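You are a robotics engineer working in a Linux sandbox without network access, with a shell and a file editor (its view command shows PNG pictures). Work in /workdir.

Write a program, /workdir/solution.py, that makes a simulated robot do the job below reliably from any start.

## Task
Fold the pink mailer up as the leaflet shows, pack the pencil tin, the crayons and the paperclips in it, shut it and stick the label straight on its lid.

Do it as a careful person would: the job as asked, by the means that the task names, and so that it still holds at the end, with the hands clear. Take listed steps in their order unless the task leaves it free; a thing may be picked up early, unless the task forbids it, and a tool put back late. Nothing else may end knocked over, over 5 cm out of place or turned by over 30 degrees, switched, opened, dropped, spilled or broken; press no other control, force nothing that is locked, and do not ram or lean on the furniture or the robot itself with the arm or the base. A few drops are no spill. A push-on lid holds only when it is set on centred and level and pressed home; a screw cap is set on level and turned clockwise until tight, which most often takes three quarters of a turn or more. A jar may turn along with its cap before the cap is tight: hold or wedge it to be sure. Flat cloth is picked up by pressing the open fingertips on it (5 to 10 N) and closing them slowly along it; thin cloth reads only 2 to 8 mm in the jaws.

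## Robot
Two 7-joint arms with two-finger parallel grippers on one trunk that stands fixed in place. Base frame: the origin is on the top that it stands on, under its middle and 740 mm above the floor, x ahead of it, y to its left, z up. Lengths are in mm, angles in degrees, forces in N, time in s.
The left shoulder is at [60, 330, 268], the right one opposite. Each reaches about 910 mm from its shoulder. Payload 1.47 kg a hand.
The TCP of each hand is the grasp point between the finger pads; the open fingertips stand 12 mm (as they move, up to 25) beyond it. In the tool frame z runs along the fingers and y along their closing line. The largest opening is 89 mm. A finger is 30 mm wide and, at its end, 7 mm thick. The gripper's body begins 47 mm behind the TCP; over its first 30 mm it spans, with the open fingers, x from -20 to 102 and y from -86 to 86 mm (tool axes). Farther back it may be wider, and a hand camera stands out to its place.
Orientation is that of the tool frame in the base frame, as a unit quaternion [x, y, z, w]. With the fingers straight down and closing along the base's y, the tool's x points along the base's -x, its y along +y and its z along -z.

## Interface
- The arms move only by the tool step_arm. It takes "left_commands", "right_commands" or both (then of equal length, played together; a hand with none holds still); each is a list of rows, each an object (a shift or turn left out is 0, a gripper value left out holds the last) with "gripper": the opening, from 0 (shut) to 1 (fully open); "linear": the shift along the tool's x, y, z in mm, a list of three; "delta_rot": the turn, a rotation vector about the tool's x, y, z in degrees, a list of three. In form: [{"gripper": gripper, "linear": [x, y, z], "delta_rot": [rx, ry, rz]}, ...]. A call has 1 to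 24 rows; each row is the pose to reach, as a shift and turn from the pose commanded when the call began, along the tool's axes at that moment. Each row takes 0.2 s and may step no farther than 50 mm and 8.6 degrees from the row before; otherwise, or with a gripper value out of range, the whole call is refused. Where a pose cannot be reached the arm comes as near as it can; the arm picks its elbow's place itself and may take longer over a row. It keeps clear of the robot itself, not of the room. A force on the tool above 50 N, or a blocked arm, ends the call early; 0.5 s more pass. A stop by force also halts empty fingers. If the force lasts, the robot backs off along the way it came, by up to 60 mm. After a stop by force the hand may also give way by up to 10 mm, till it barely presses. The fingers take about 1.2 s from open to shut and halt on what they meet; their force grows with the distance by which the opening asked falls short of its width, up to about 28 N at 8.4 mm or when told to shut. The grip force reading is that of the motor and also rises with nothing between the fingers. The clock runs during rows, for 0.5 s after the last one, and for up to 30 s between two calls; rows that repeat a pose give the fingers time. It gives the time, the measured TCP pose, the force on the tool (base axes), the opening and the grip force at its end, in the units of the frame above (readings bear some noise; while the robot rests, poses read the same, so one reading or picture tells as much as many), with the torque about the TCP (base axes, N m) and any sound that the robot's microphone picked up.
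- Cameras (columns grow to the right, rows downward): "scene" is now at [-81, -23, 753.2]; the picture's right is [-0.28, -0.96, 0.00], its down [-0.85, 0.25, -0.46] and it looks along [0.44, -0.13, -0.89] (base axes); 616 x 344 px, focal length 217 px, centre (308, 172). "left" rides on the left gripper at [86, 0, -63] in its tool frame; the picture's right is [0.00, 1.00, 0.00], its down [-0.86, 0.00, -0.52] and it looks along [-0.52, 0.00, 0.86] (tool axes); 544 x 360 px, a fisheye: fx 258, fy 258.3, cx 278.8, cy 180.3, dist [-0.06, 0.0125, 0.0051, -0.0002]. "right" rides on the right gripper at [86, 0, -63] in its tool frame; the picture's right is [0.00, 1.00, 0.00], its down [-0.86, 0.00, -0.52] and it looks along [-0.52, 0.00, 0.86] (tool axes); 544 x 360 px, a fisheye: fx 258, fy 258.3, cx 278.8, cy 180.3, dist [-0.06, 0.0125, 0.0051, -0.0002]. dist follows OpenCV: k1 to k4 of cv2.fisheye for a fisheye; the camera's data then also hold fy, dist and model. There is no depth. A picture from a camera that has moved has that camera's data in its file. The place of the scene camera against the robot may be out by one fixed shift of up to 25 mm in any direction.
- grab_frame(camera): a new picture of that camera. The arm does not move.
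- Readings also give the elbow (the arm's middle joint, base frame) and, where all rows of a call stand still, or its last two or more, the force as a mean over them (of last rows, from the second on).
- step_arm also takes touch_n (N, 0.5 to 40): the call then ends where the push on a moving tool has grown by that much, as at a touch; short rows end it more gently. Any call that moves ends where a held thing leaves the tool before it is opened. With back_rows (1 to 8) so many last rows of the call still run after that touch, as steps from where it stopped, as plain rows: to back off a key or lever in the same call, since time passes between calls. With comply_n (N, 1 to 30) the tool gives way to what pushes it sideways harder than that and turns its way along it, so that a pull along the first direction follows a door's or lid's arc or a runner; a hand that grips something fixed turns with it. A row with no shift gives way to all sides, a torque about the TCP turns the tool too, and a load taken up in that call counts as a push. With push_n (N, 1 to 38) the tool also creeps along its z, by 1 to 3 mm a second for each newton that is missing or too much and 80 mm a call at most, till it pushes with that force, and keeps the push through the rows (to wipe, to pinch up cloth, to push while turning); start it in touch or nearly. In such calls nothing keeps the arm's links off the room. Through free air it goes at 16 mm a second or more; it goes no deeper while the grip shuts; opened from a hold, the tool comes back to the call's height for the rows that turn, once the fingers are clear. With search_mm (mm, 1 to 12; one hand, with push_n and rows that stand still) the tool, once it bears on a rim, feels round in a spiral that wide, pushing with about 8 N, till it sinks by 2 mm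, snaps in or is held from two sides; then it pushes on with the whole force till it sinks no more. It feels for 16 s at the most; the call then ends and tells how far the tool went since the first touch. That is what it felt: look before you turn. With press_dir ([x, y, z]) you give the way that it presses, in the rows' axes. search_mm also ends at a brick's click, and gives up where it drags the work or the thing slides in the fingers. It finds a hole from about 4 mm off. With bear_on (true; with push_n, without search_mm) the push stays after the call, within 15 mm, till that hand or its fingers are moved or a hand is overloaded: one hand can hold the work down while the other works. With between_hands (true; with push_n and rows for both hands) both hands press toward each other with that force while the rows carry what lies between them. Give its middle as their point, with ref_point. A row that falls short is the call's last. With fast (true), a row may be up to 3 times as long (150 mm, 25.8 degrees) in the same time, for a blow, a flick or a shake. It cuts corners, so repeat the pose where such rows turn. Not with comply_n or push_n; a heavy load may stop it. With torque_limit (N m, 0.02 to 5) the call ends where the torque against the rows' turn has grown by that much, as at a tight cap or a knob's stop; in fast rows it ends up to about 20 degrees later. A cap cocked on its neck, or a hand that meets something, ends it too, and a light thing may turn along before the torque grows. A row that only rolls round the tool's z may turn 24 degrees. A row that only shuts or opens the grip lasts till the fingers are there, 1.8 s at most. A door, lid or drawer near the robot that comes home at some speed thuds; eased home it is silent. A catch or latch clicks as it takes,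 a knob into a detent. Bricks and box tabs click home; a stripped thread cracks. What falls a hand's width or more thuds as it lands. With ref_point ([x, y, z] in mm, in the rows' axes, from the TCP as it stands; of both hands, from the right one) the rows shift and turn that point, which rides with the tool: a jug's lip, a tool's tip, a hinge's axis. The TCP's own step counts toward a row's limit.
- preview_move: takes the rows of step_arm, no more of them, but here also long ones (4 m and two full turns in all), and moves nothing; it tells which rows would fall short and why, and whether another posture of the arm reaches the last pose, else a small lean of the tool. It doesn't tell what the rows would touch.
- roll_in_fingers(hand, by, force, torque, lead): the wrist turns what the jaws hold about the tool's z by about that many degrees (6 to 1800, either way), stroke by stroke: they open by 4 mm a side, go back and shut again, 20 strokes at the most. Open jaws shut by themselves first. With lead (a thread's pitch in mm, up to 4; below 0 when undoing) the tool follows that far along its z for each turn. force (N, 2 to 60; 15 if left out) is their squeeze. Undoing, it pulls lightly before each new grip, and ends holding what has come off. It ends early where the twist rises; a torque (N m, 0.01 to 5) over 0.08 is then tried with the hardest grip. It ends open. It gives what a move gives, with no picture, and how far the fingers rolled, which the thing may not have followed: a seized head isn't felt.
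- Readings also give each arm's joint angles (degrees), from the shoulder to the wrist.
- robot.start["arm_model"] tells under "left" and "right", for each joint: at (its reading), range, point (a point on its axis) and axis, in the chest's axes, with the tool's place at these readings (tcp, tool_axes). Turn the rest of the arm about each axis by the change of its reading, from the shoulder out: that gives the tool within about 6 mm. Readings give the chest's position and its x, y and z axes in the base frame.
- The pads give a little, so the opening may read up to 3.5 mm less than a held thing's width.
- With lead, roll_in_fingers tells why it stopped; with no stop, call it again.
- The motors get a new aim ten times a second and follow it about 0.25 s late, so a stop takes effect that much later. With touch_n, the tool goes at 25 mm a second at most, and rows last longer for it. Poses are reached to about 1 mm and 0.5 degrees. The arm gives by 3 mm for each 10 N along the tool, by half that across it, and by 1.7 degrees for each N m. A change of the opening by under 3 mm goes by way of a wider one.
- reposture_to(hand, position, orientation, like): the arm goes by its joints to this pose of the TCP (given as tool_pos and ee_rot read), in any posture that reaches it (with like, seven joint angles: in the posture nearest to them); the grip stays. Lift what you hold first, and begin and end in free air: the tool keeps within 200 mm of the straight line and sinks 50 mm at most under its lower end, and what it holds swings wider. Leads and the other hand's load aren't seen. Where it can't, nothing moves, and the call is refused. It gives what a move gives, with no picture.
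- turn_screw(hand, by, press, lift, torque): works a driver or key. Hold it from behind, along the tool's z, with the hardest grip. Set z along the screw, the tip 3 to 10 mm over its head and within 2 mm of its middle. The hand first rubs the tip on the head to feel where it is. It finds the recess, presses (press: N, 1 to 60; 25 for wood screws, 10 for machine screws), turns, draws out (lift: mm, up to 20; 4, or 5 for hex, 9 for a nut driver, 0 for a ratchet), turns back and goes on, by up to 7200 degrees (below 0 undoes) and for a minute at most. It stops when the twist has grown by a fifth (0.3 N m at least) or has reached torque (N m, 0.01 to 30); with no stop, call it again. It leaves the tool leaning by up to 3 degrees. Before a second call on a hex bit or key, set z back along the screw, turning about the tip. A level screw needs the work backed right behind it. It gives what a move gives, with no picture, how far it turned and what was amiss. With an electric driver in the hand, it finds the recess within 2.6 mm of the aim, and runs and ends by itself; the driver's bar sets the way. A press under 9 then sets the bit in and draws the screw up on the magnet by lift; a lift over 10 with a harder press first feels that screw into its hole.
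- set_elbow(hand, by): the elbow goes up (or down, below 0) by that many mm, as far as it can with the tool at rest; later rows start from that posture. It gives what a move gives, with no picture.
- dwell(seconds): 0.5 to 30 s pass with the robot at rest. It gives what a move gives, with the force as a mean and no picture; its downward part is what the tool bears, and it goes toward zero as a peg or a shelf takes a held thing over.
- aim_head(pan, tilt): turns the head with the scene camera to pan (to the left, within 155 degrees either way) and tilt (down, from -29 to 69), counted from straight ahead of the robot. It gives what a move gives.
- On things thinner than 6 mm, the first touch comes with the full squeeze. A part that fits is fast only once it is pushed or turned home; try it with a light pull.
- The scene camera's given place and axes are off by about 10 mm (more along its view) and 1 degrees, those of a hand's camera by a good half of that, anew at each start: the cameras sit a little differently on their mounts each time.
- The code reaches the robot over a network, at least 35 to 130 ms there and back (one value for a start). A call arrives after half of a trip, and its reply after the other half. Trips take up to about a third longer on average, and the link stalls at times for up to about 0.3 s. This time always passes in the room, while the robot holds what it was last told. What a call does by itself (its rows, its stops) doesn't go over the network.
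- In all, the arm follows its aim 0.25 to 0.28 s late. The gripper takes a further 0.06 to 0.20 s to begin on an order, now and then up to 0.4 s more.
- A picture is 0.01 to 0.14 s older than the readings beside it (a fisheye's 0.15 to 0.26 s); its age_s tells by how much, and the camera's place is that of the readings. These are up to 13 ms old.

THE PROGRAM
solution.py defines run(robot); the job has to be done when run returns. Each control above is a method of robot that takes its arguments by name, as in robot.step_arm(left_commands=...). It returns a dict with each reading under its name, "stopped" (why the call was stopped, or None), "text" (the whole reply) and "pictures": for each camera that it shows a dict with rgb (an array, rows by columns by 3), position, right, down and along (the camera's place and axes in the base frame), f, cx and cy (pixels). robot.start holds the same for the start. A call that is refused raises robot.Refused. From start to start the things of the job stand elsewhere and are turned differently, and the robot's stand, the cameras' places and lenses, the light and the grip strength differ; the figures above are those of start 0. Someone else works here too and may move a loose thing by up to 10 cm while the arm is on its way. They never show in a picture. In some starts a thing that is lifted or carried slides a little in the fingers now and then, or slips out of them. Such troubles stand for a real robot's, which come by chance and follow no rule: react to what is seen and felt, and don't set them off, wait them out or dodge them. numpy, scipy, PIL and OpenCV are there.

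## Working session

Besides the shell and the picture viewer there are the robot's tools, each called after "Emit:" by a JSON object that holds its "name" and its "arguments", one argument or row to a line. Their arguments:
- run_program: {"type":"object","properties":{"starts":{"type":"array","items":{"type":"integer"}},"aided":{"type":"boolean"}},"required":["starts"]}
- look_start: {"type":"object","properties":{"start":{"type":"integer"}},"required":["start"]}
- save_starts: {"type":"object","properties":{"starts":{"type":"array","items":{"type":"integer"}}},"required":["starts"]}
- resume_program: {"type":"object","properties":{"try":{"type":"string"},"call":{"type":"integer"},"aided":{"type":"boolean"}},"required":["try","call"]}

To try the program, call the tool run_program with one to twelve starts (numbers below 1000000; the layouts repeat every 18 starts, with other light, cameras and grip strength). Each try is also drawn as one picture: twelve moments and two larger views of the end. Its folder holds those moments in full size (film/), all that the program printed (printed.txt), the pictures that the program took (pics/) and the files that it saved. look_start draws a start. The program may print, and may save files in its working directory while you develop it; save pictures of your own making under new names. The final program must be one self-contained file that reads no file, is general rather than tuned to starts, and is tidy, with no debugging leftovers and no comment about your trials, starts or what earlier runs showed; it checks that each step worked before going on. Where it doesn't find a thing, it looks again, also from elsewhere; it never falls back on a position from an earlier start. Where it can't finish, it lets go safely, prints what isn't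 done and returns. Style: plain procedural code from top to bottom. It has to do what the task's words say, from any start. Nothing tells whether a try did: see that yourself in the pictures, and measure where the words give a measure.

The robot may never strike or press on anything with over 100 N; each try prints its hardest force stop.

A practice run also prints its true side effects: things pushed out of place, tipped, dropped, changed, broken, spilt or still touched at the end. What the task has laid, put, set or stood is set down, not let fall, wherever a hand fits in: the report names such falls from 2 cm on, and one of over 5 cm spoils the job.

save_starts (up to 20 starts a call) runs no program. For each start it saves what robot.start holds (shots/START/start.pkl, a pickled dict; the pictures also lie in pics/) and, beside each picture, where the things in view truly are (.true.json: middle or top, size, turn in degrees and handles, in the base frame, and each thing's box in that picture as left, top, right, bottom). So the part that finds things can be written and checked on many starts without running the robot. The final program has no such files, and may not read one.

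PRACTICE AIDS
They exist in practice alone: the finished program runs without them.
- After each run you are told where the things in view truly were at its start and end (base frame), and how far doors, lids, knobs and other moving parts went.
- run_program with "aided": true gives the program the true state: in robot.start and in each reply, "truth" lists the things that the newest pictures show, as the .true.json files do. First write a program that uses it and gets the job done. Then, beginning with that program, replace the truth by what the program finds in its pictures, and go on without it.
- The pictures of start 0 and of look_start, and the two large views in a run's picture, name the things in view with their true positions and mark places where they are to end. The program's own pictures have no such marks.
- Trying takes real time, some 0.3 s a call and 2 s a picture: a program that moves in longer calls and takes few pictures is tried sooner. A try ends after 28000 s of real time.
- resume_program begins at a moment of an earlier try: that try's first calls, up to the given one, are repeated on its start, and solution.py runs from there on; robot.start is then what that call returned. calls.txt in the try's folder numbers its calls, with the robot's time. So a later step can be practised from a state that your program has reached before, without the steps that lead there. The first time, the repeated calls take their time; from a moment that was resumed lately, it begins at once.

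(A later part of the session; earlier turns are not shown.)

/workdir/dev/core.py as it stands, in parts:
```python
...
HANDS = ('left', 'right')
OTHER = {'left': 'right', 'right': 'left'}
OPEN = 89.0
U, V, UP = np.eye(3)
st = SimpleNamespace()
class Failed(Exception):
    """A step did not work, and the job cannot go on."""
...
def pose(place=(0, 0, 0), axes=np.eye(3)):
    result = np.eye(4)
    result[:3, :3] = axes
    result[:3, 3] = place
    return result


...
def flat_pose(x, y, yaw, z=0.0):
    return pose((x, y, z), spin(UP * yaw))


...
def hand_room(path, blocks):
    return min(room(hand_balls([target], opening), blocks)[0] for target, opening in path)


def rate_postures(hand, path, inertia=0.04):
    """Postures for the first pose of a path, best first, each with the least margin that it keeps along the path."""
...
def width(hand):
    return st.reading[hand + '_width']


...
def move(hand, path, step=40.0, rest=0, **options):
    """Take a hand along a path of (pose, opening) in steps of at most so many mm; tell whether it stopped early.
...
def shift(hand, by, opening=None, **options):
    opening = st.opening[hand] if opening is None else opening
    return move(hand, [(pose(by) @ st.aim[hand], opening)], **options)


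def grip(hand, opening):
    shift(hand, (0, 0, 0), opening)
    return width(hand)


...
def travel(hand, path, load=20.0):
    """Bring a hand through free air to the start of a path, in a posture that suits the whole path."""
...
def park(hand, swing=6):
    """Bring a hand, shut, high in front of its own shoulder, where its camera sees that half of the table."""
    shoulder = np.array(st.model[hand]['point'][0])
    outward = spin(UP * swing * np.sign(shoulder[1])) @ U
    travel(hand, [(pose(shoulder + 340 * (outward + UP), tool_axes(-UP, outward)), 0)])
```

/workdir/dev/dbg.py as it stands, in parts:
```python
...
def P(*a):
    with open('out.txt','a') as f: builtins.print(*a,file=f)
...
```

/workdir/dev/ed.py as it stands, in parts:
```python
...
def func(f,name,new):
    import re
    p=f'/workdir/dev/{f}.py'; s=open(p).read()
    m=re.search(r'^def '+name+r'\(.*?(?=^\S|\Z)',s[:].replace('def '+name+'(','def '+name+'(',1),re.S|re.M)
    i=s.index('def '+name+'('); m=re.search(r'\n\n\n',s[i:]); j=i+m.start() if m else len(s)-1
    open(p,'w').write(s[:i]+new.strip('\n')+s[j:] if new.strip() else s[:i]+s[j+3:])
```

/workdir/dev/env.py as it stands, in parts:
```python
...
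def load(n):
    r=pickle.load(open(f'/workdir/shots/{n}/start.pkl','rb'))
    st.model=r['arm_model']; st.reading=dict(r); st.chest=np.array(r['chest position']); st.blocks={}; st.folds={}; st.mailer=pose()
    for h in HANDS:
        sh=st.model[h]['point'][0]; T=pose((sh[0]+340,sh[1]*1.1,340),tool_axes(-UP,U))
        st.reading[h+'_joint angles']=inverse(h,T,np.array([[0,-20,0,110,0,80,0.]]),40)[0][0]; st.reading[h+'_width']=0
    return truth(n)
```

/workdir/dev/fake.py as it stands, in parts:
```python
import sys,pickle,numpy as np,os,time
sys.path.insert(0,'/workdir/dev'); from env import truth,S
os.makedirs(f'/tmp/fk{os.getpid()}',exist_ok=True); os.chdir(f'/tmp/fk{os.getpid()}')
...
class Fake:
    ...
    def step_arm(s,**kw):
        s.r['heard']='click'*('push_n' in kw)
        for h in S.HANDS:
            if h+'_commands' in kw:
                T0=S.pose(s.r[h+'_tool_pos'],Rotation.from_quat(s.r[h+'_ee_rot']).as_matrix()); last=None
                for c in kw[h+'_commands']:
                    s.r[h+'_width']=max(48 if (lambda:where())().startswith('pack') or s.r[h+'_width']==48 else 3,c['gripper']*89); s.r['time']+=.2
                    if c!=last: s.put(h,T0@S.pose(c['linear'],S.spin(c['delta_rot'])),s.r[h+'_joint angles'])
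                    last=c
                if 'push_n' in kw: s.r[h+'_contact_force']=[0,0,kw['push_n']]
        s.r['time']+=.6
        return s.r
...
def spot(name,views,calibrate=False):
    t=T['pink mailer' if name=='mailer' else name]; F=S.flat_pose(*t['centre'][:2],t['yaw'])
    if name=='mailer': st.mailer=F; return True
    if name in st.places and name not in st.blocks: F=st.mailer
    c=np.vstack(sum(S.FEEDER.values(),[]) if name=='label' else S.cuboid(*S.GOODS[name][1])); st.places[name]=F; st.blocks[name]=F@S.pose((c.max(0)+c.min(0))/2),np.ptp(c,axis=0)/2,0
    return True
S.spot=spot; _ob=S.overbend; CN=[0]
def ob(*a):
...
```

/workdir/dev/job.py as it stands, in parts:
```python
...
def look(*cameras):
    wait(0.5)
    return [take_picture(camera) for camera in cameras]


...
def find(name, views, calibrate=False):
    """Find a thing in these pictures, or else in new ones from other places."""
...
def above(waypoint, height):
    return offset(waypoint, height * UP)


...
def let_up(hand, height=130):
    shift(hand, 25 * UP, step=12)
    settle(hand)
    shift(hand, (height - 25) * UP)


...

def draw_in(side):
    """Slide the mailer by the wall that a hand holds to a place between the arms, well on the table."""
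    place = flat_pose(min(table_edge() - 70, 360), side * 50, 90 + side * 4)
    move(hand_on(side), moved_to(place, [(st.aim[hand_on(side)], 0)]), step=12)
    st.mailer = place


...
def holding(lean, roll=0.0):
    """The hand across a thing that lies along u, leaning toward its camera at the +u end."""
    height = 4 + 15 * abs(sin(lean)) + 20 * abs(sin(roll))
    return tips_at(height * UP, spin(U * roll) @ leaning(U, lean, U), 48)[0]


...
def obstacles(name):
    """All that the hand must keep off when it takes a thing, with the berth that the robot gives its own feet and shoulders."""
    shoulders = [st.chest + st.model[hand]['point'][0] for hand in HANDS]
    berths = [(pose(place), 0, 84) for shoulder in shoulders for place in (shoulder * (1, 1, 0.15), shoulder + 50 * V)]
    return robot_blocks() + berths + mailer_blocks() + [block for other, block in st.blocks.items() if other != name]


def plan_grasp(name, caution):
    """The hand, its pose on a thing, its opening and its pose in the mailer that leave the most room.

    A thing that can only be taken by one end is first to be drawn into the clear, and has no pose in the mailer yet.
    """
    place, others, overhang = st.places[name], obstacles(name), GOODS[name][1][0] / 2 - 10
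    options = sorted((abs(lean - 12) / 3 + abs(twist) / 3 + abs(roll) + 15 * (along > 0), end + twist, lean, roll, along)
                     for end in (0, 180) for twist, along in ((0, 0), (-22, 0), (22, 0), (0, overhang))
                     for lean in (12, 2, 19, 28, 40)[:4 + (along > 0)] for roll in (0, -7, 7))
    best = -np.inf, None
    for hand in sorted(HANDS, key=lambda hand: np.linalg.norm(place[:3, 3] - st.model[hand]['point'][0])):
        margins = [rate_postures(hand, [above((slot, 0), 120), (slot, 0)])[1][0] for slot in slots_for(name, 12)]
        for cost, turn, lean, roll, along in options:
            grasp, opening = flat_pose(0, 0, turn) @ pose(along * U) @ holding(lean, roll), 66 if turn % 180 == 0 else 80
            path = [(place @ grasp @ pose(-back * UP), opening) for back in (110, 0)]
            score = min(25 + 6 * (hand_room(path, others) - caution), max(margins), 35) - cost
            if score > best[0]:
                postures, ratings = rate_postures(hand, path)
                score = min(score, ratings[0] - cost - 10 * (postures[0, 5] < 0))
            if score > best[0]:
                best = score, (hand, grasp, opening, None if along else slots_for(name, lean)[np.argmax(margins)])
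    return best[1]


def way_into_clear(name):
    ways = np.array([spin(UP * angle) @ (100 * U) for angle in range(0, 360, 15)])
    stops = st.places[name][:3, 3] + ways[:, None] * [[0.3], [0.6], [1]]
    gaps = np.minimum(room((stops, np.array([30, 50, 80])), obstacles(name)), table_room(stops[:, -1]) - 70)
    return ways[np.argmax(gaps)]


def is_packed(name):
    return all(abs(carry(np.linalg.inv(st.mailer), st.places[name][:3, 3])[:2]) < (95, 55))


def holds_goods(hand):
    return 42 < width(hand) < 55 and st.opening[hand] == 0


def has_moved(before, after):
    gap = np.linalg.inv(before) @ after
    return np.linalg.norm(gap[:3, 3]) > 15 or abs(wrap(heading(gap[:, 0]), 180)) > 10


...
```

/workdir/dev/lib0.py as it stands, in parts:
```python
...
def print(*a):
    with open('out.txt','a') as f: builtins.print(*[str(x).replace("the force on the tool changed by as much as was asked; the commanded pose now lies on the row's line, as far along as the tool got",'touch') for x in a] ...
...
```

```bash
cd /workdir && cat > /tmp/e.py <<'E'
import sys; sys.path.insert(0,'/workdir/dev'); from ed import *
rep('job',"def plan_grasp(",'''def approach(grasp, opening):
    """The way down to a thing. Between the robot's columns, the hand first comes in level from the front."""
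    over = grasp @ pose(-110 * UP)
    ahead = max(220 - over[0, 3], 0) * (abs(over[1, 3]) < 300)
    return [(pose(part * ahead * U) @ over, opening) for part in (1, 0.5, 0)] + [(grasp, opening)]


def plan_grasp(''')
rep('job',"path = [(place @ grasp @ pose(-back * UP), opening) for back in (110, 0)]","path = approach(place @ grasp, opening)")
func('job','pack','''
def take(name, hand, grasp, opening):
    """From above a thing, make sure that it is still there, go down and shut the fingers on it."""
    planned = st.places[name]
    if spot(name, look(hand, 'scene')) and not has_moved(planned, st.places[name]):
        grasp = st.places[name] @ flat_pose(0, 0, 180 * (planned[:, 0] @ st.places[name][:, 0] < 0)) @ grasp
        if not move(hand, [(grasp @ pose(-30 * UP), opening)], step=25, rest=1) and not move(hand, [(grasp, opening)], touch_n=8):
            grip(hand, 0)


def pack(name):
    for attempt in range(8):
        hand, grasp, opening, slot = plan_grasp(name, 1.5 * attempt)
        way = approach(st.places[name] @ grasp, opening)
        park(OTHER[hand])
        travel(hand, way)
        move(hand, way[2:3])
        take(name, hand, grasp, opening)
        if slot is None and holds_goods(hand):
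            shift(hand, way_into_clear(name), step=12, rest=1)
            way = approach(st.aim[hand], opening)
        if slot is None or not holds_goods(hand):
            grip(hand, min(max(width(hand) + 10, opening), OPEN))
        move(hand, [(target, st.opening[hand]) for target, _ in way[2::-2]], step=25)
        if holds_goods(hand):
            del st.blocks[name]
            travel(hand, [above((slot, 0), 125), (slot, 0)], load=70)
        if holds_goods(hand):
            move(hand, [above((slot, 0), 90)], rest=1)
            move(hand, [above((slot, 0), -6)], touch_n=5)
            grip(hand, 59)
            let_up(hand, 150)
        find(name, look(hand))
        if is_packed(name):
            del st.blocks[name]
            return
    raise Failed(f'the {name} could not be packed')
''')
rep('fake',"startswith('pack')","startswith(('pack','take:'))")
E
python /tmp/e.py; ./b core see job dbg; V=pack:13 ./f 3 12 17 13 10 7 | grep -v "lean0" | sed -E 's/[a-z]*@break_long[^ ]* //g; s/box@lower_lid[^ ]* //; s/plan_peeling[^)]*\)//' | grep -vE "\[3(54|6.|70) " | cut -c1-170;  ./f 3 12 17 10 7 | sed -E 's/.*plan_peeling[^)]*\)//;s/[a-z]*@break_long[^ ]* //g;'
```

```text
21:32:04
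3 choose_workplace 1 380,160,90 fold_ears:1132R=17 fold_ears:1132L=14 
3 l [ 220 -156 115] cam113 lean40 [ -3  24  69 136 -113  17 -83] m30 
3 l [ 220 -156 115] cam113 lean40 [ -3  24  69 136 -113  17 -83] m30 
3 l [ 220 -156 115] cam113 lean40 [ -3  24  69 136 -113  17 -83] m30 | miss@pack:1345L=-56 box@pack:1337L=2 | Stopped: the crayons could not be packed. Not done: packing 
3 l [ 220 -177 128] cam113 lean28 [  0  27  71 131 -70  25 -122] m45 
3 l [ 220 -177 128] cam113 lean28 [  0  27  71 131 -70  25 -122] m45 
3 l [ 220 -177 128] cam113 lean28 [  0  27  71 131 -70  25 -122] m45 
3 l [ 220 -177 128] cam113 lean28 [  0  27  71 131 -70  25 -122] m45 
3 l [ 220 -189 136] cam115 lean20 [  3  29  70 125 -43  30 -145] m45 
7 choose_workplace 1 380,160,90 hold_down<break_long_creases:1072R=-2 fold_ears:1132R=17 fold_ears:1132L=14 
7 r [ 220 -107 128] cam109 lean28 [ 68 -12  0 147 -19 68 -30] m37 
7 r [ 220 -130 130] cam76 lean29 [ 63 -13  0 147 -15 72 -7] m20 
7 r [ 361 -215 137] cam-23 lean12 [ 17 -14 -1 146  9 57 34] m45 
10 choose_workplace 1 396,205,100 fold_ears:1132L=20f 
10 r [ 220 -113 139] cam60 lean14 [ 58 -23  1 154 -8 62  3] m12 
10 r [ 340 -299 128] cam-60 lean28 [ -9 -14 -0 149 23 65 37] m39 
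10 r [ 406 -149 130] cam-19 lean29 [ 14  6  1 127 24 67 24] m45 
10 r [356 81 159] cam4 lean19 [ 47 21  2 100 13 73 39] m45 
12 choose_workplace 1 380,160,90 fold_ears:1132R=17 fold_ears:1132L=14 
12 l [ 220 -166 136] cam142 lean20 [  2  22  71 129 -50  32 -109] m3 
12 l [ 222 -181 137] cam3 lean12 [ 68 21  0 105 13 59 64] m45 
12 l [ 369 -155 137] cam34 lean12 [ 12 36 51 99 -18 58 100] m43 
13 choose_workplace 1 396,190,95 hold_down<raise_front_wall:1044R=25f reach_flap<raise_front_wall:1045L=18 fold_ears:1132L=15 
13 l [ 220 -237 137] cam-5 lean12 [70 32 0 88 12 66 60] m45 
13 l [ 220 -238 135] cam-5 lean19 [68 35 0 84 18 71 56] m45 
13 l [ 220 -238 135] cam-5 lean19 [68 35 0 84 18 71 56] m45 
13 l [ 220 -240 128] cam-5 lean28 [64 40 1 77 24 78 52] m45 
13 l [ 220 -240 128] cam-5 lean28 [64 40 1 77 24 78 52] m45 
13 l [ 220 -240 128] cam-5 lean28 [64 40 1 77 24 78 52] m45 
13 l [ 231 -242 115] cam-5 lean40 [60 51 1 64 31 90 49] m45 
13 l [ 231 -242 115] cam-5 lean40 [60 51 1 64 31 90 49] m45 | arm@park<fold_mailer:1223R=11 box@pack:1337L=-20 | Stopped: the pencil tin could not be packed. Not done: pa
13 l [ 252 -208 137] cam172 lean12 [ 75  21  -1 106 -14  48 -105] m45 
13 l [ 322 -187 128] cam-100 lean28 [ 69 50 -0 59 -14 95 -29] m45 
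17 choose_workplace 1 396,175,95 fold_ears:1132L=11 
17 l [ 220 -174 136] cam79 lean20 [ 56 11 12 123 24 36 127] m18 
17 l [ 238 -135 128] cam179 lean28 [ 77 10  1 125 -40 45 -74] m45 
17 l [ 249 -234 137] cam6 lean12 [68 32 -0 89 13 64 67] m45 
17 l [356 81 159] cam4 lean19 [ 32  1  1 127 12 68 31] m45 
3 choose_workplace 1 380,160,90 fold_ears:1132R=17 fold_ears:1132L=14 | miss@pack:1345L=-56 box@pack:1337L=2 | Stopped: the crayons could not be packed. Not done: packing it, shutting it, sticking the label on. end 516 real 30 cpu 30
 | arm@hold_down<break_long_creases:1072R=-17 feeder@fold_ears:1135L=6 box@pack:1337R=0 box@pack:1348R=1 robot@pack:1338R=7 robot@take:1328R=9 robot@pack:1345R=7 box@lower_lid:1421R=-6 | end 694 real 27 cpu 27
 | box@pack:1337R=-11 robot@pack:1338R=1 robot@take:1328R=5 robot@take:1329R=11 robot@pack:1345R=1 box@pack:1348R=-15 box@lower_lid:1421R=-6 | end 710 real 27 cpu 27
 | robot@pack:1338L=-12 robot@take:1328L=-1 robot@pack:1345L=-13 box@lower_lid:1421R=-6 | end 707 real 27 cpu 27
 | robot@pack:1338L=8 robot@take:1328L=2 robot@take:1329L=3 robot@pack:1345L=2 box@lower_lid:1421R=-5 | end 706 real 28 cpu 28
```

```bash
cd /workdir && cat > /tmp/e.py <<'E'
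import sys; sys.path.insert(0,'/workdir/dev'); from ed import *
rep('job',"def draw_in(side):","def draw_in(side, aside):")
rep('job',"360), side * 50, 90 + side * 4)","360), side * aside, 90 + side * 4)")
rep('job',"    draw_in(side)\n    grip(near, 30)","    draw_in(side, 120)\n    grip(near, 30)")
rep('job',"    draw_in(side)\n","    draw_in(side, 50)\n")
rep('fake',"S.spot=spot;","_w=S.way_into_clear\ndef wic(name):\n    w=_w(name); T[name]['centre']=np.array([*T[name]['centre'][:2],0])+w; OUT.append(f'DRAW{name}{w.round()}'); return w\nS.way_into_clear=wic\nS.spot=spot;")
E
python /tmp/e.py; ./b core see job dbg; cat > /tmp/a.py <<'E'
import sys; sys.path.insert(0,'/workdir/dev'); from env import *
T=load(12); t=T['pencil tin']; print(t['centre'],t['yaw']); st.mailer=flat_pose(356,120,94); st.places={}; P=flat_pose(*t['centre'][:2],t['yaw'])
for end in (0,180):
  for along in (0,52):
    for lean in (2,19,40):
        p=approach(P@flat_pose(0,0,end)@pose(along*U)@holding(lean),66)
        print(end,along,lean,round(hand_room(p,obstacles('x'))),[round(rate_postures(h,p)[1][0]) for h in HANDS],end=' | ')
    print()
E
python /tmp/a.py
```

```text
21:35:27
[34.0, -206.0, 8.0] 162.0
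0 0 2 -53 [28, -15] | 0 0 19 -36 [21, -4] | 0 0 40 6 [-26, 0] | 
0 52 2 -38 [45, -7] | 0 52 19 -20 [-2, 3] | 0 52 40 31 [-6, 6] | 
180 0 2 -64 [19, -6] | 180 0 19 -64 [7, -14] | 180 0 40 -40 [28, 4] | 
180 52 2 -73 [7, -13] | 180 52 19 -36 [21, -1] | 180 52 40 -34 [28, 0] | 
```

```bash
cd /workdir && wc -l dev/core.py dev/see.py dev/job.py dev/dbg.py && cat b
```

```text
  401 dev/core.py
  249 dev/see.py
  925 dev/job.py
   99 dev/dbg.py
 1674 total
#!/bin/bash
cd /workdir; f=""; for x in "$@"; do f="$f dev/$x.py"; done; cat $f > solution.py; python dev/lint.py; date +%H:%M:%S
```

```bash
cd /workdir && cat dev/core.py
```

```text
"""Fold the pink mailer, pack it, shut it and label it.

Lengths are in mm, angles in degrees, forces in N. Poses are 4 x 4 matrices.
The mailer's own frame has its origin on the table under the middle of its floor,
u along its length, v toward its lid and z up.
"""
from types import SimpleNamespace

import cv2
import numpy as np
from scipy.ndimage import label as label_patches, map_coordinates
from scipy.optimize import least_squares
from scipy.spatial import ConvexHull
from scipy.spatial.transform import Rotation

HANDS = ('left', 'right')
OTHER = {'left': 'right', 'right': 'left'}
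OPEN = 89.0
U, V, UP = np.eye(3)

st = SimpleNamespace()


class Failed(Exception):
    """A step did not work, and the job cannot go on."""


# ---------------------------------------------------------------- geometry

def sin(degrees):
    return np.sin(np.radians(degrees))


def cos(degrees):
    return np.cos(np.radians(degrees))


def unit(vector):
    vector = np.asarray(vector, float)
    return vector / np.linalg.norm(vector)


def heading(vector):
    return np.degrees(np.arctan2(vector[1], vector[0]))


def wrap(angle, period=360):
    return (angle + period / 2) % period - period / 2


def pose(place=(0, 0, 0), axes=np.eye(3)):
    result = np.eye(4)
    result[:3, :3] = axes
    result[:3, 3] = place
    return result


def spin(vector):
    """Axes turned by a rotation vector."""
    return Rotation.from_rotvec(vector, degrees=True).as_matrix()


def spin_of(axes):
    return Rotation.from_matrix(axes).as_rotvec(degrees=True)


def turn_about(point, vector):
    axes = spin(vector)
    return pose(np.asarray(point, float) - axes @ point, axes)


def flat_pose(x, y, yaw, z=0.0):
    return pose((x, y, z), spin(UP * yaw))


def carry(frame, points):
    return np.asarray(points, float) @ frame[:3, :3].T + frame[:3, 3]


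def tool_axes(along, camera):
    """Axes of a hand whose fingers point along one way, with its camera toward another."""
    z = unit(along)
    x = unit(camera - z * np.dot(camera, z))
    return np.column_stack([x, np.cross(z, x), z])


def tip_reach(opening):
    """How far the fingertips stand beyond the TCP: the fingers swing on links 55 mm long."""
    return np.sqrt(55 ** 2 - (opening / 2 - 9) ** 2) - 30


def tips_at(point, axes, opening=0.0, finger=None):
    """The hand's pose and opening that put the middle of the fingertips at a point.

    With finger (a direction), the inner edge of the fingertip on that side goes there instead.
    """
    side = 0 if finger is None else np.sign(np.dot(finger, axes[:, 1]))
    return pose(point - axes @ [0, side * opening / 2, tip_reach(opening)], axes), opening


# ---------------------------------------------------------------- the arms' postures

def forward(hand, joints):
    """Tool places, tool axes, joint places and joint axes for an array of postures."""
    model = st.model[hand]
    axes = np.tile(np.eye(3), (len(joints), 1, 1))
    shift = np.tile(st.chest, (len(joints), 1))
    points, directions = [], []
    for i, (point, axis) in enumerate(zip(np.array(model['point']), map(unit, model['axis']))):
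        points.append(axes @ point + shift)
        directions.append(axes @ axis)
        cross = np.cross(np.eye(3), axis)
        angle = (joints[:, i] - model['at'][i])[:, None, None]
        axes = axes @ (np.eye(3) + sin(angle) * cross + (1 - cos(angle)) * (cross @ cross))
        shift = points[-1] - axes @ point
    return (axes @ model['tcp'] + shift, axes @ np.transpose(model['tool_axes']),
            np.stack(points, 1), np.stack(directions, 1))


def inverse(hand, target, seeds, rounds):
    """The postures near the seeds that reach a pose, and by how much each one misses it."""
    low, high = np.transpose(st.model[hand]['range'])
    joints = np.array(seeds, float)
    for _ in range(rounds):
        place, axes, points, directions = forward(hand, joints)
        twist = np.radians(spin_of(target[:3, :3] @ axes.transpose(0, 2, 1)))
        error = np.hstack([(target[:3, 3] - place) / 300, twist])
        rates = np.concatenate([np.cross(directions, place[:, None] - points) / 300, directions], 2)
        gram = rates.transpose(0, 2, 1) @ rates + 1e-3 * np.eye(6)
        step = np.degrees(rates @ np.linalg.solve(gram, error[..., None]))[..., 0]
        step /= np.maximum(1, abs(step).max(1, keepdims=True) / 20)
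        joints = np.clip(joints + step, low + 3, high - 3)
    return joints, 300 * np.linalg.norm(error, axis=1)


def arm_balls(hand, joints):
    """Balls that fill an arm from its shoulder to its wrist: middles for each posture, and radii."""
    _, axes, points, directions = forward(hand, joints)
    shoulder, upper, elbow, wrist, flange = (points[:, i] for i in (1, 2, 3, 4, 6))
    fore = directions[:, 4] * np.sign(np.sum(directions[:, 4] * (wrist - elbow), 1, keepdims=True))
    balls = [(shoulder + (upper - shoulder) * part, 65) for part in (0.35, 0.7)] + [(elbow, 70)]
    balls += [(wrist - fore * back, 50) for back in (240, 160, 80, 0)]
    balls += [(flange - axes[:, :, 2] * back, 48) for back in (95, 35)]
    return np.stack([ball[0] for ball in balls], 1), np.array([ball[1] for ball in balls])


def hand_balls(frames, opening):
    """Balls that fill a gripper with its camera and fingers: middles for each pose, and radii."""
    half, tip = opening / 2, tip_reach(min(opening, OPEN))
    balls = np.array([(0, 0, -120, 54), (90, 0, -80, 25)] + [
        (x, side * y, z, radius) for side in (1, -1) for x, y, z, radius in (
            (0, 18, -75, 38), (0, 30 + 0.8 * half, -55, 20), (0, half + 12, tip - 46, 19),
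            (7, half + 6, tip - 24, 13), (-7, half + 6, tip - 24, 13), (8, half + 3, tip - 7, 9), (-8, half + 3, tip - 7, 9))])
    return np.array([carry(frame, balls[:, :3]) for frame in frames]), balls[:, 3]


def limb_balls(hand, joints):
    """Both of these together, for the gripper's present opening."""
    arm = arm_balls(hand, joints)
    gripper = hand_balls([pose(*stop) for stop in zip(*forward(hand, joints)[:2])], width(hand))
    return np.concatenate([arm[0], gripper[0]], 1), np.concatenate([arm[1], gripper[1]])


def block_distance(points, block):
    """Distance of points from a block, given as its pose, half sizes and the radius that rounds it."""
    frame, half, radius = block
    beyond = abs((points - frame[:3, 3]) @ frame[:3, :3]) - half
    return np.linalg.norm(np.maximum(beyond, 0), axis=-1) + np.minimum(beyond.max(-1), 0) - radius


def robot_blocks():
    """The fixed parts of the robot: the arms' columns, and the camera's mast with its foot and head."""
    blocks = [(pose(st.chest * [1, 1, 0.5] + st.model[hand]['point'][0]), (0, 0, 134), 70) for hand in HANDS]
    return blocks + [(pose((-25, 0, 400)), (0, 0, 400), 24), (pose((-10, 0, 40)), (0, 0, 55), 55),
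                     (pose((-60, 0, 750)), (0, 0, 0), 90)]


def room(balls, blocks, other=None):
    """For each set of balls, its least distance from some blocks and from the other arm."""
    middles, radii = balls
    gaps = np.min([block_distance(middles, block) for block in blocks], axis=0)
    if other:
        others, sizes = limb_balls(other, posture(other)[None])
        gaps = np.minimum(gaps, (np.linalg.norm(middles[:, :, None] - others[0], axis=-1) - sizes).min(-1))
    return (gaps - radii).min(1)


def arm_room(hand, joints):
    """For each posture, the arm's least distance from the table, from what stands on it and from the rest of the robot."""
    middles, radii = arm_balls(hand, joints)
    table = pose(-100 * UP), (1000, 1000, 90), 0
    blocks = [table, *robot_blocks(), *st.blocks.values(), *mailer_blocks()]
    return room((middles[:, 2:], radii[2:]), blocks, OTHER[hand])


def hand_room(path, blocks):
    return min(room(hand_balls([target], opening), blocks)[0] for target, opening in path)


def rate_postures(hand, path, inertia=0.04):
    """Postures for the first pose of a path, best first, each with the least margin that it keeps along the path."""
    first = path[0][0]
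    model = st.model[hand]
    low, high = np.transpose(model['range'])
    swing = model['axis'][0][2] * heading(first[:3, 3] - 247 * first[:3, 2] - model['point'][0])
    joints = np.array([[swing - elbow, -10, elbow, 125, roll, bend, twist]
                       for elbow in (0, -35, 35, -70, 70)
                       for roll, bend in ((0, 60), (-80, 50), (80, 50), (-80, -40), (80, -40), (0, -30))
                       for twist in (-110, 0, 110)] + [posture(hand)])
    starts, margin = None, np.inf
    for target, _ in path:
        before = joints
        joints, miss = inverse(hand, target, joints, 30 if starts is None else 12)
        if starts is None:
            starts = before = joints
        margin = np.minimum.reduce([
            np.broadcast_to(margin, miss.shape), 60 - 30 * miss, 130 - abs(joints - before).max(1),
            2 * np.minimum(joints - low, high - joints).min(1) - 6, 2 * abs(joints[:, 5]) + 5,
            arm_room(hand, joints) + 15])
    margin = np.minimum(margin, 45) - (starts[:, 5] < 0) * np.interp(abs(starts[:, 4]), (60, 120), (8, 20))
    cost = (0.15 * abs(starts[:, 2]) + 0.2 * np.maximum(abs(starts[:, 1]) - 40, 0)
            + inertia * abs(starts - posture(hand)).max(1) - margin)
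    order = np.argsort(cost)
    return starts[order], margin[order]


# ---------------------------------------------------------------- moving

def note(reply):
    """Keep the readings of a reply. A stop sets both hands' aims back to where they are."""
    st.reading = reply
    st.clicks += reply.get('heard', '').count('click')
    if reply['stopped']:
        st.aim = {hand: tool_pose(hand) for hand in HANDS}
    return reply


def tool_pose(hand):
    return pose(st.reading[hand + '_tool_pos'], Rotation.from_quat(st.reading[hand + '_ee_rot']).as_matrix())


def posture(hand):
    return np.array(st.reading[hand + '_joint angles'])


def width(hand):
    return st.reading[hand + '_width']


def force(hand):
    return np.array(st.reading.get(hand + '_mean force', st.reading[hand + '_contact_force']))


def move(hand, path, step=40.0, rest=0, **options):
    """Take a hand along a path of (pose, opening) in steps of at most so many mm; tell whether it stopped early.

    The last pose is held for rest more rows, which gives a mean force.
    """
    st.bearing.pop(hand, None)
    rows, last = [], st.aim[hand]
    for target, opening in path:
        shift = target[:3, 3] - last[:3, 3]
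        twist = spin_of(last[:3, :3].T @ target[:3, :3])
        count = int(max(np.linalg.norm(shift) / step, np.linalg.norm(twist) / 8)) + 1
        rows += [(pose(last[:3, 3] + shift * part, last[:3, :3] @ spin(twist * part)), opening)
                 for part in np.arange(1, count + 1) / count]
        last = target
    rows += rows[-1:] * rest
    while rows:
        count = len(rows) if len(rows) <= 24 else min(24, len(rows) - rest - 1)
        origin = np.linalg.inv(st.aim[hand])
        commands = [{'linear': (origin @ target)[:3, 3].tolist(),
                     'delta_rot': spin_of((origin @ target)[:3, :3]).tolist(),
                     'gripper': float(np.clip(opening / OPEN, 0, 1))} for target, opening in rows[:count]]
        reply = note(st.robot.step_arm(**{hand + '_commands': commands}, **options))
        st.opening[hand] = rows[count - 1][1]
        if reply['stopped']:
            if force(OTHER[hand])[2] < st.bearing.get(OTHER[hand], -np.inf) / 2:
                bear_down(OTHER[hand], st.bearing[OTHER[hand]])
            if 'held thing' not in reply['stopped']:
                return True
            gaps = [np.linalg.norm((target - st.aim[hand])[:3] * [50, 50, 50, 1]) for target, _ in rows[:count]]
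            count = int(np.argmin(gaps))
        elif any(key.startswith(hand + ' hand out of reach') for key in reply):
            st.aim[hand] = tool_pose(hand)
            return True
        else:
            st.aim[hand] = rows[count - 1][0]
        rows = rows[count:]
    return False


def settle(hand):
    """In free air, take the hand's measured pose for its aim if the two have come apart."""
    gap = np.linalg.inv(st.aim[hand]) @ tool_pose(hand)
    if np.linalg.norm(gap[:3, 3]) > 1 or np.linalg.norm(spin_of(gap[:3, :3])) > 0.5:
        st.aim[hand] = tool_pose(hand)


def shift(hand, by, opening=None, **options):
    opening = st.opening[hand] if opening is None else opening
    return move(hand, [(pose(by) @ st.aim[hand], opening)], **options)


def grip(hand, opening):
    shift(hand, (0, 0, 0), opening)
    return width(hand)


def wait(seconds):
    note(st.robot.dwell(seconds=seconds))


def bear_down(hand, newtons):
    """Press straight down on what lies just under the fingertips, and keep pressing."""
    for _ in range(2):
        shift(hand, (0, 0, 0), rest=7, push_n=newtons, bear_on=True, comply_n=2, press_dir=(-st.aim[hand][2, :3]).tolist())
        if force(hand)[2] > 0.6 * newtons:
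            st.bearing[hand] = newtons
            return
    raise Failed(f'the {hand} hand found nothing to press on')


def reposture(hand, joints, target=None, halvings=2):
    """Go by the joints to a posture, by halves where the tool would swing wide; tell whether the arm got there."""
    track = np.linspace(posture(hand), joints, 13)
    places, axes = forward(hand, track)[:2]
    swing = np.linalg.norm(places - np.linspace(places[0], places[-1], 13), axis=1).max()
    sink = places[[0, -1], 2].min() - places[:, 2].min()
    if halvings and (swing > 160 or sink > 35):
        return reposture(hand, track[6], None, halvings - 1) and reposture(hand, joints, target, halvings - 1)
    if target is None:
        target = pose(places[-1], axes[-1])
    try:
        reply = note(st.robot.reposture_to(
            hand=hand, position=target[:3, 3].tolist(), like=joints.tolist(),
            orientation=Rotation.from_matrix(target[:3, :3]).as_quat().tolist()))
    except st.robot.Refused:
        way = [pose(*stop) for stop in zip(places[1:-1], axes[1:-1])] + [target]
        return not move(hand, [(stop, st.opening[hand]) for stop in way])
    if not reply['stopped']:
        st.aim[hand] = target
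        settle(hand)
    return not reply['stopped']


def routes(hand, goal, load):
    """Ways from the arm's posture to another, as the postures passed on the way, the best one first.

    A load, given by its radius, is kept low and over the table.
    """
    now = posture(hand)

    def raised(joints, by):
        place, axes = forward(hand, joints[None])[:2]
        return inverse(hand, pose(place[0] + by * UP, axes[0]), joints[None], 12)[0][0]

    def upright(joints):
        return np.array([joints[0] + joints[2], -20, 0, 105, joints[4] / 2, 80, joints[6]])

    ways = [[]] + [[raised((now + goal) / 2, by)] for by in (80, 180)]
    ways += [[raised(now, up), raised(goal, down)] for up, down in ((100, 100), (60, 200), (200, 60), (220, 220))]
    ways += [[upright((now + goal) / 2)], [raised(now, 150), upright((now + goal) / 2), raised(goal, 150)]]
    costs = []
    for way in ways:
        stops = [now, *way, goal]
        track = np.vstack([np.linspace(a, b, 16) for a, b in zip(stops, stops[1:])])
        places, axes = forward(hand, track)[:2]
        blocks = [*robot_blocks(), *st.blocks.values(), *mailer_blocks()]
        gaps = np.minimum.reduce([
            arm_room(hand, track), room(hand_balls(map(pose, places, axes), width(hand)), blocks, OTHER[hand]),
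            room(((places + axes[:, :, 2] * 20)[:, None], load), blocks, OTHER[hand]), places[:, 2] - load - 20])
        from_ends = [gaps[end] + 0.5 * abs(track - track[end]).max(1) for end in (0, -1)]
        lack = np.minimum(np.minimum(*from_ends), 35) - gaps
        hazard = max(40 - table_room(places).min(), 0) / 3 + places[:, 2].max() / 15 if load > 20 else 0
        costs.append(max(lack.max(), 5) + 2 * len(way) + hazard)
    return [ways[i] for i in np.argsort(costs)]


def travel(hand, path, load=20.0):
    """Bring a hand through free air to the start of a path, in a posture that suits the whole path."""
    target, opening = path[0]
    if abs(opening - st.opening[hand]) > 1:
        grip(hand, opening)
    if len(path) == 1 and np.allclose(target[:3] * [30, 30, 30, 1], st.aim[hand][:3] * [30, 30, 30, 1], atol=4):
        return
    postures, margins = rate_postures(hand, path, load / 500)
    if margins[0] < -25:
        raise Failed(f'the {hand} hand cannot reach its work')
    for attempt in range(6):
        way = routes(hand, postures[0], load)[attempt]
        if all(reposture(hand, joints) for joints in way) and reposture(hand, postures[0], target):
            return
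    raise Failed(f'the {hand} arm found no way to its work')


def park(hand, swing=6):
    """Bring a hand, shut, high in front of its own shoulder, where its camera sees that half of the table."""
    shoulder = np.array(st.model[hand]['point'][0])
    outward = spin(UP * swing * np.sign(shoulder[1])) @ U
    travel(hand, [(pose(shoulder + 340 * (outward + UP), tool_axes(-UP, outward)), 0)])
```

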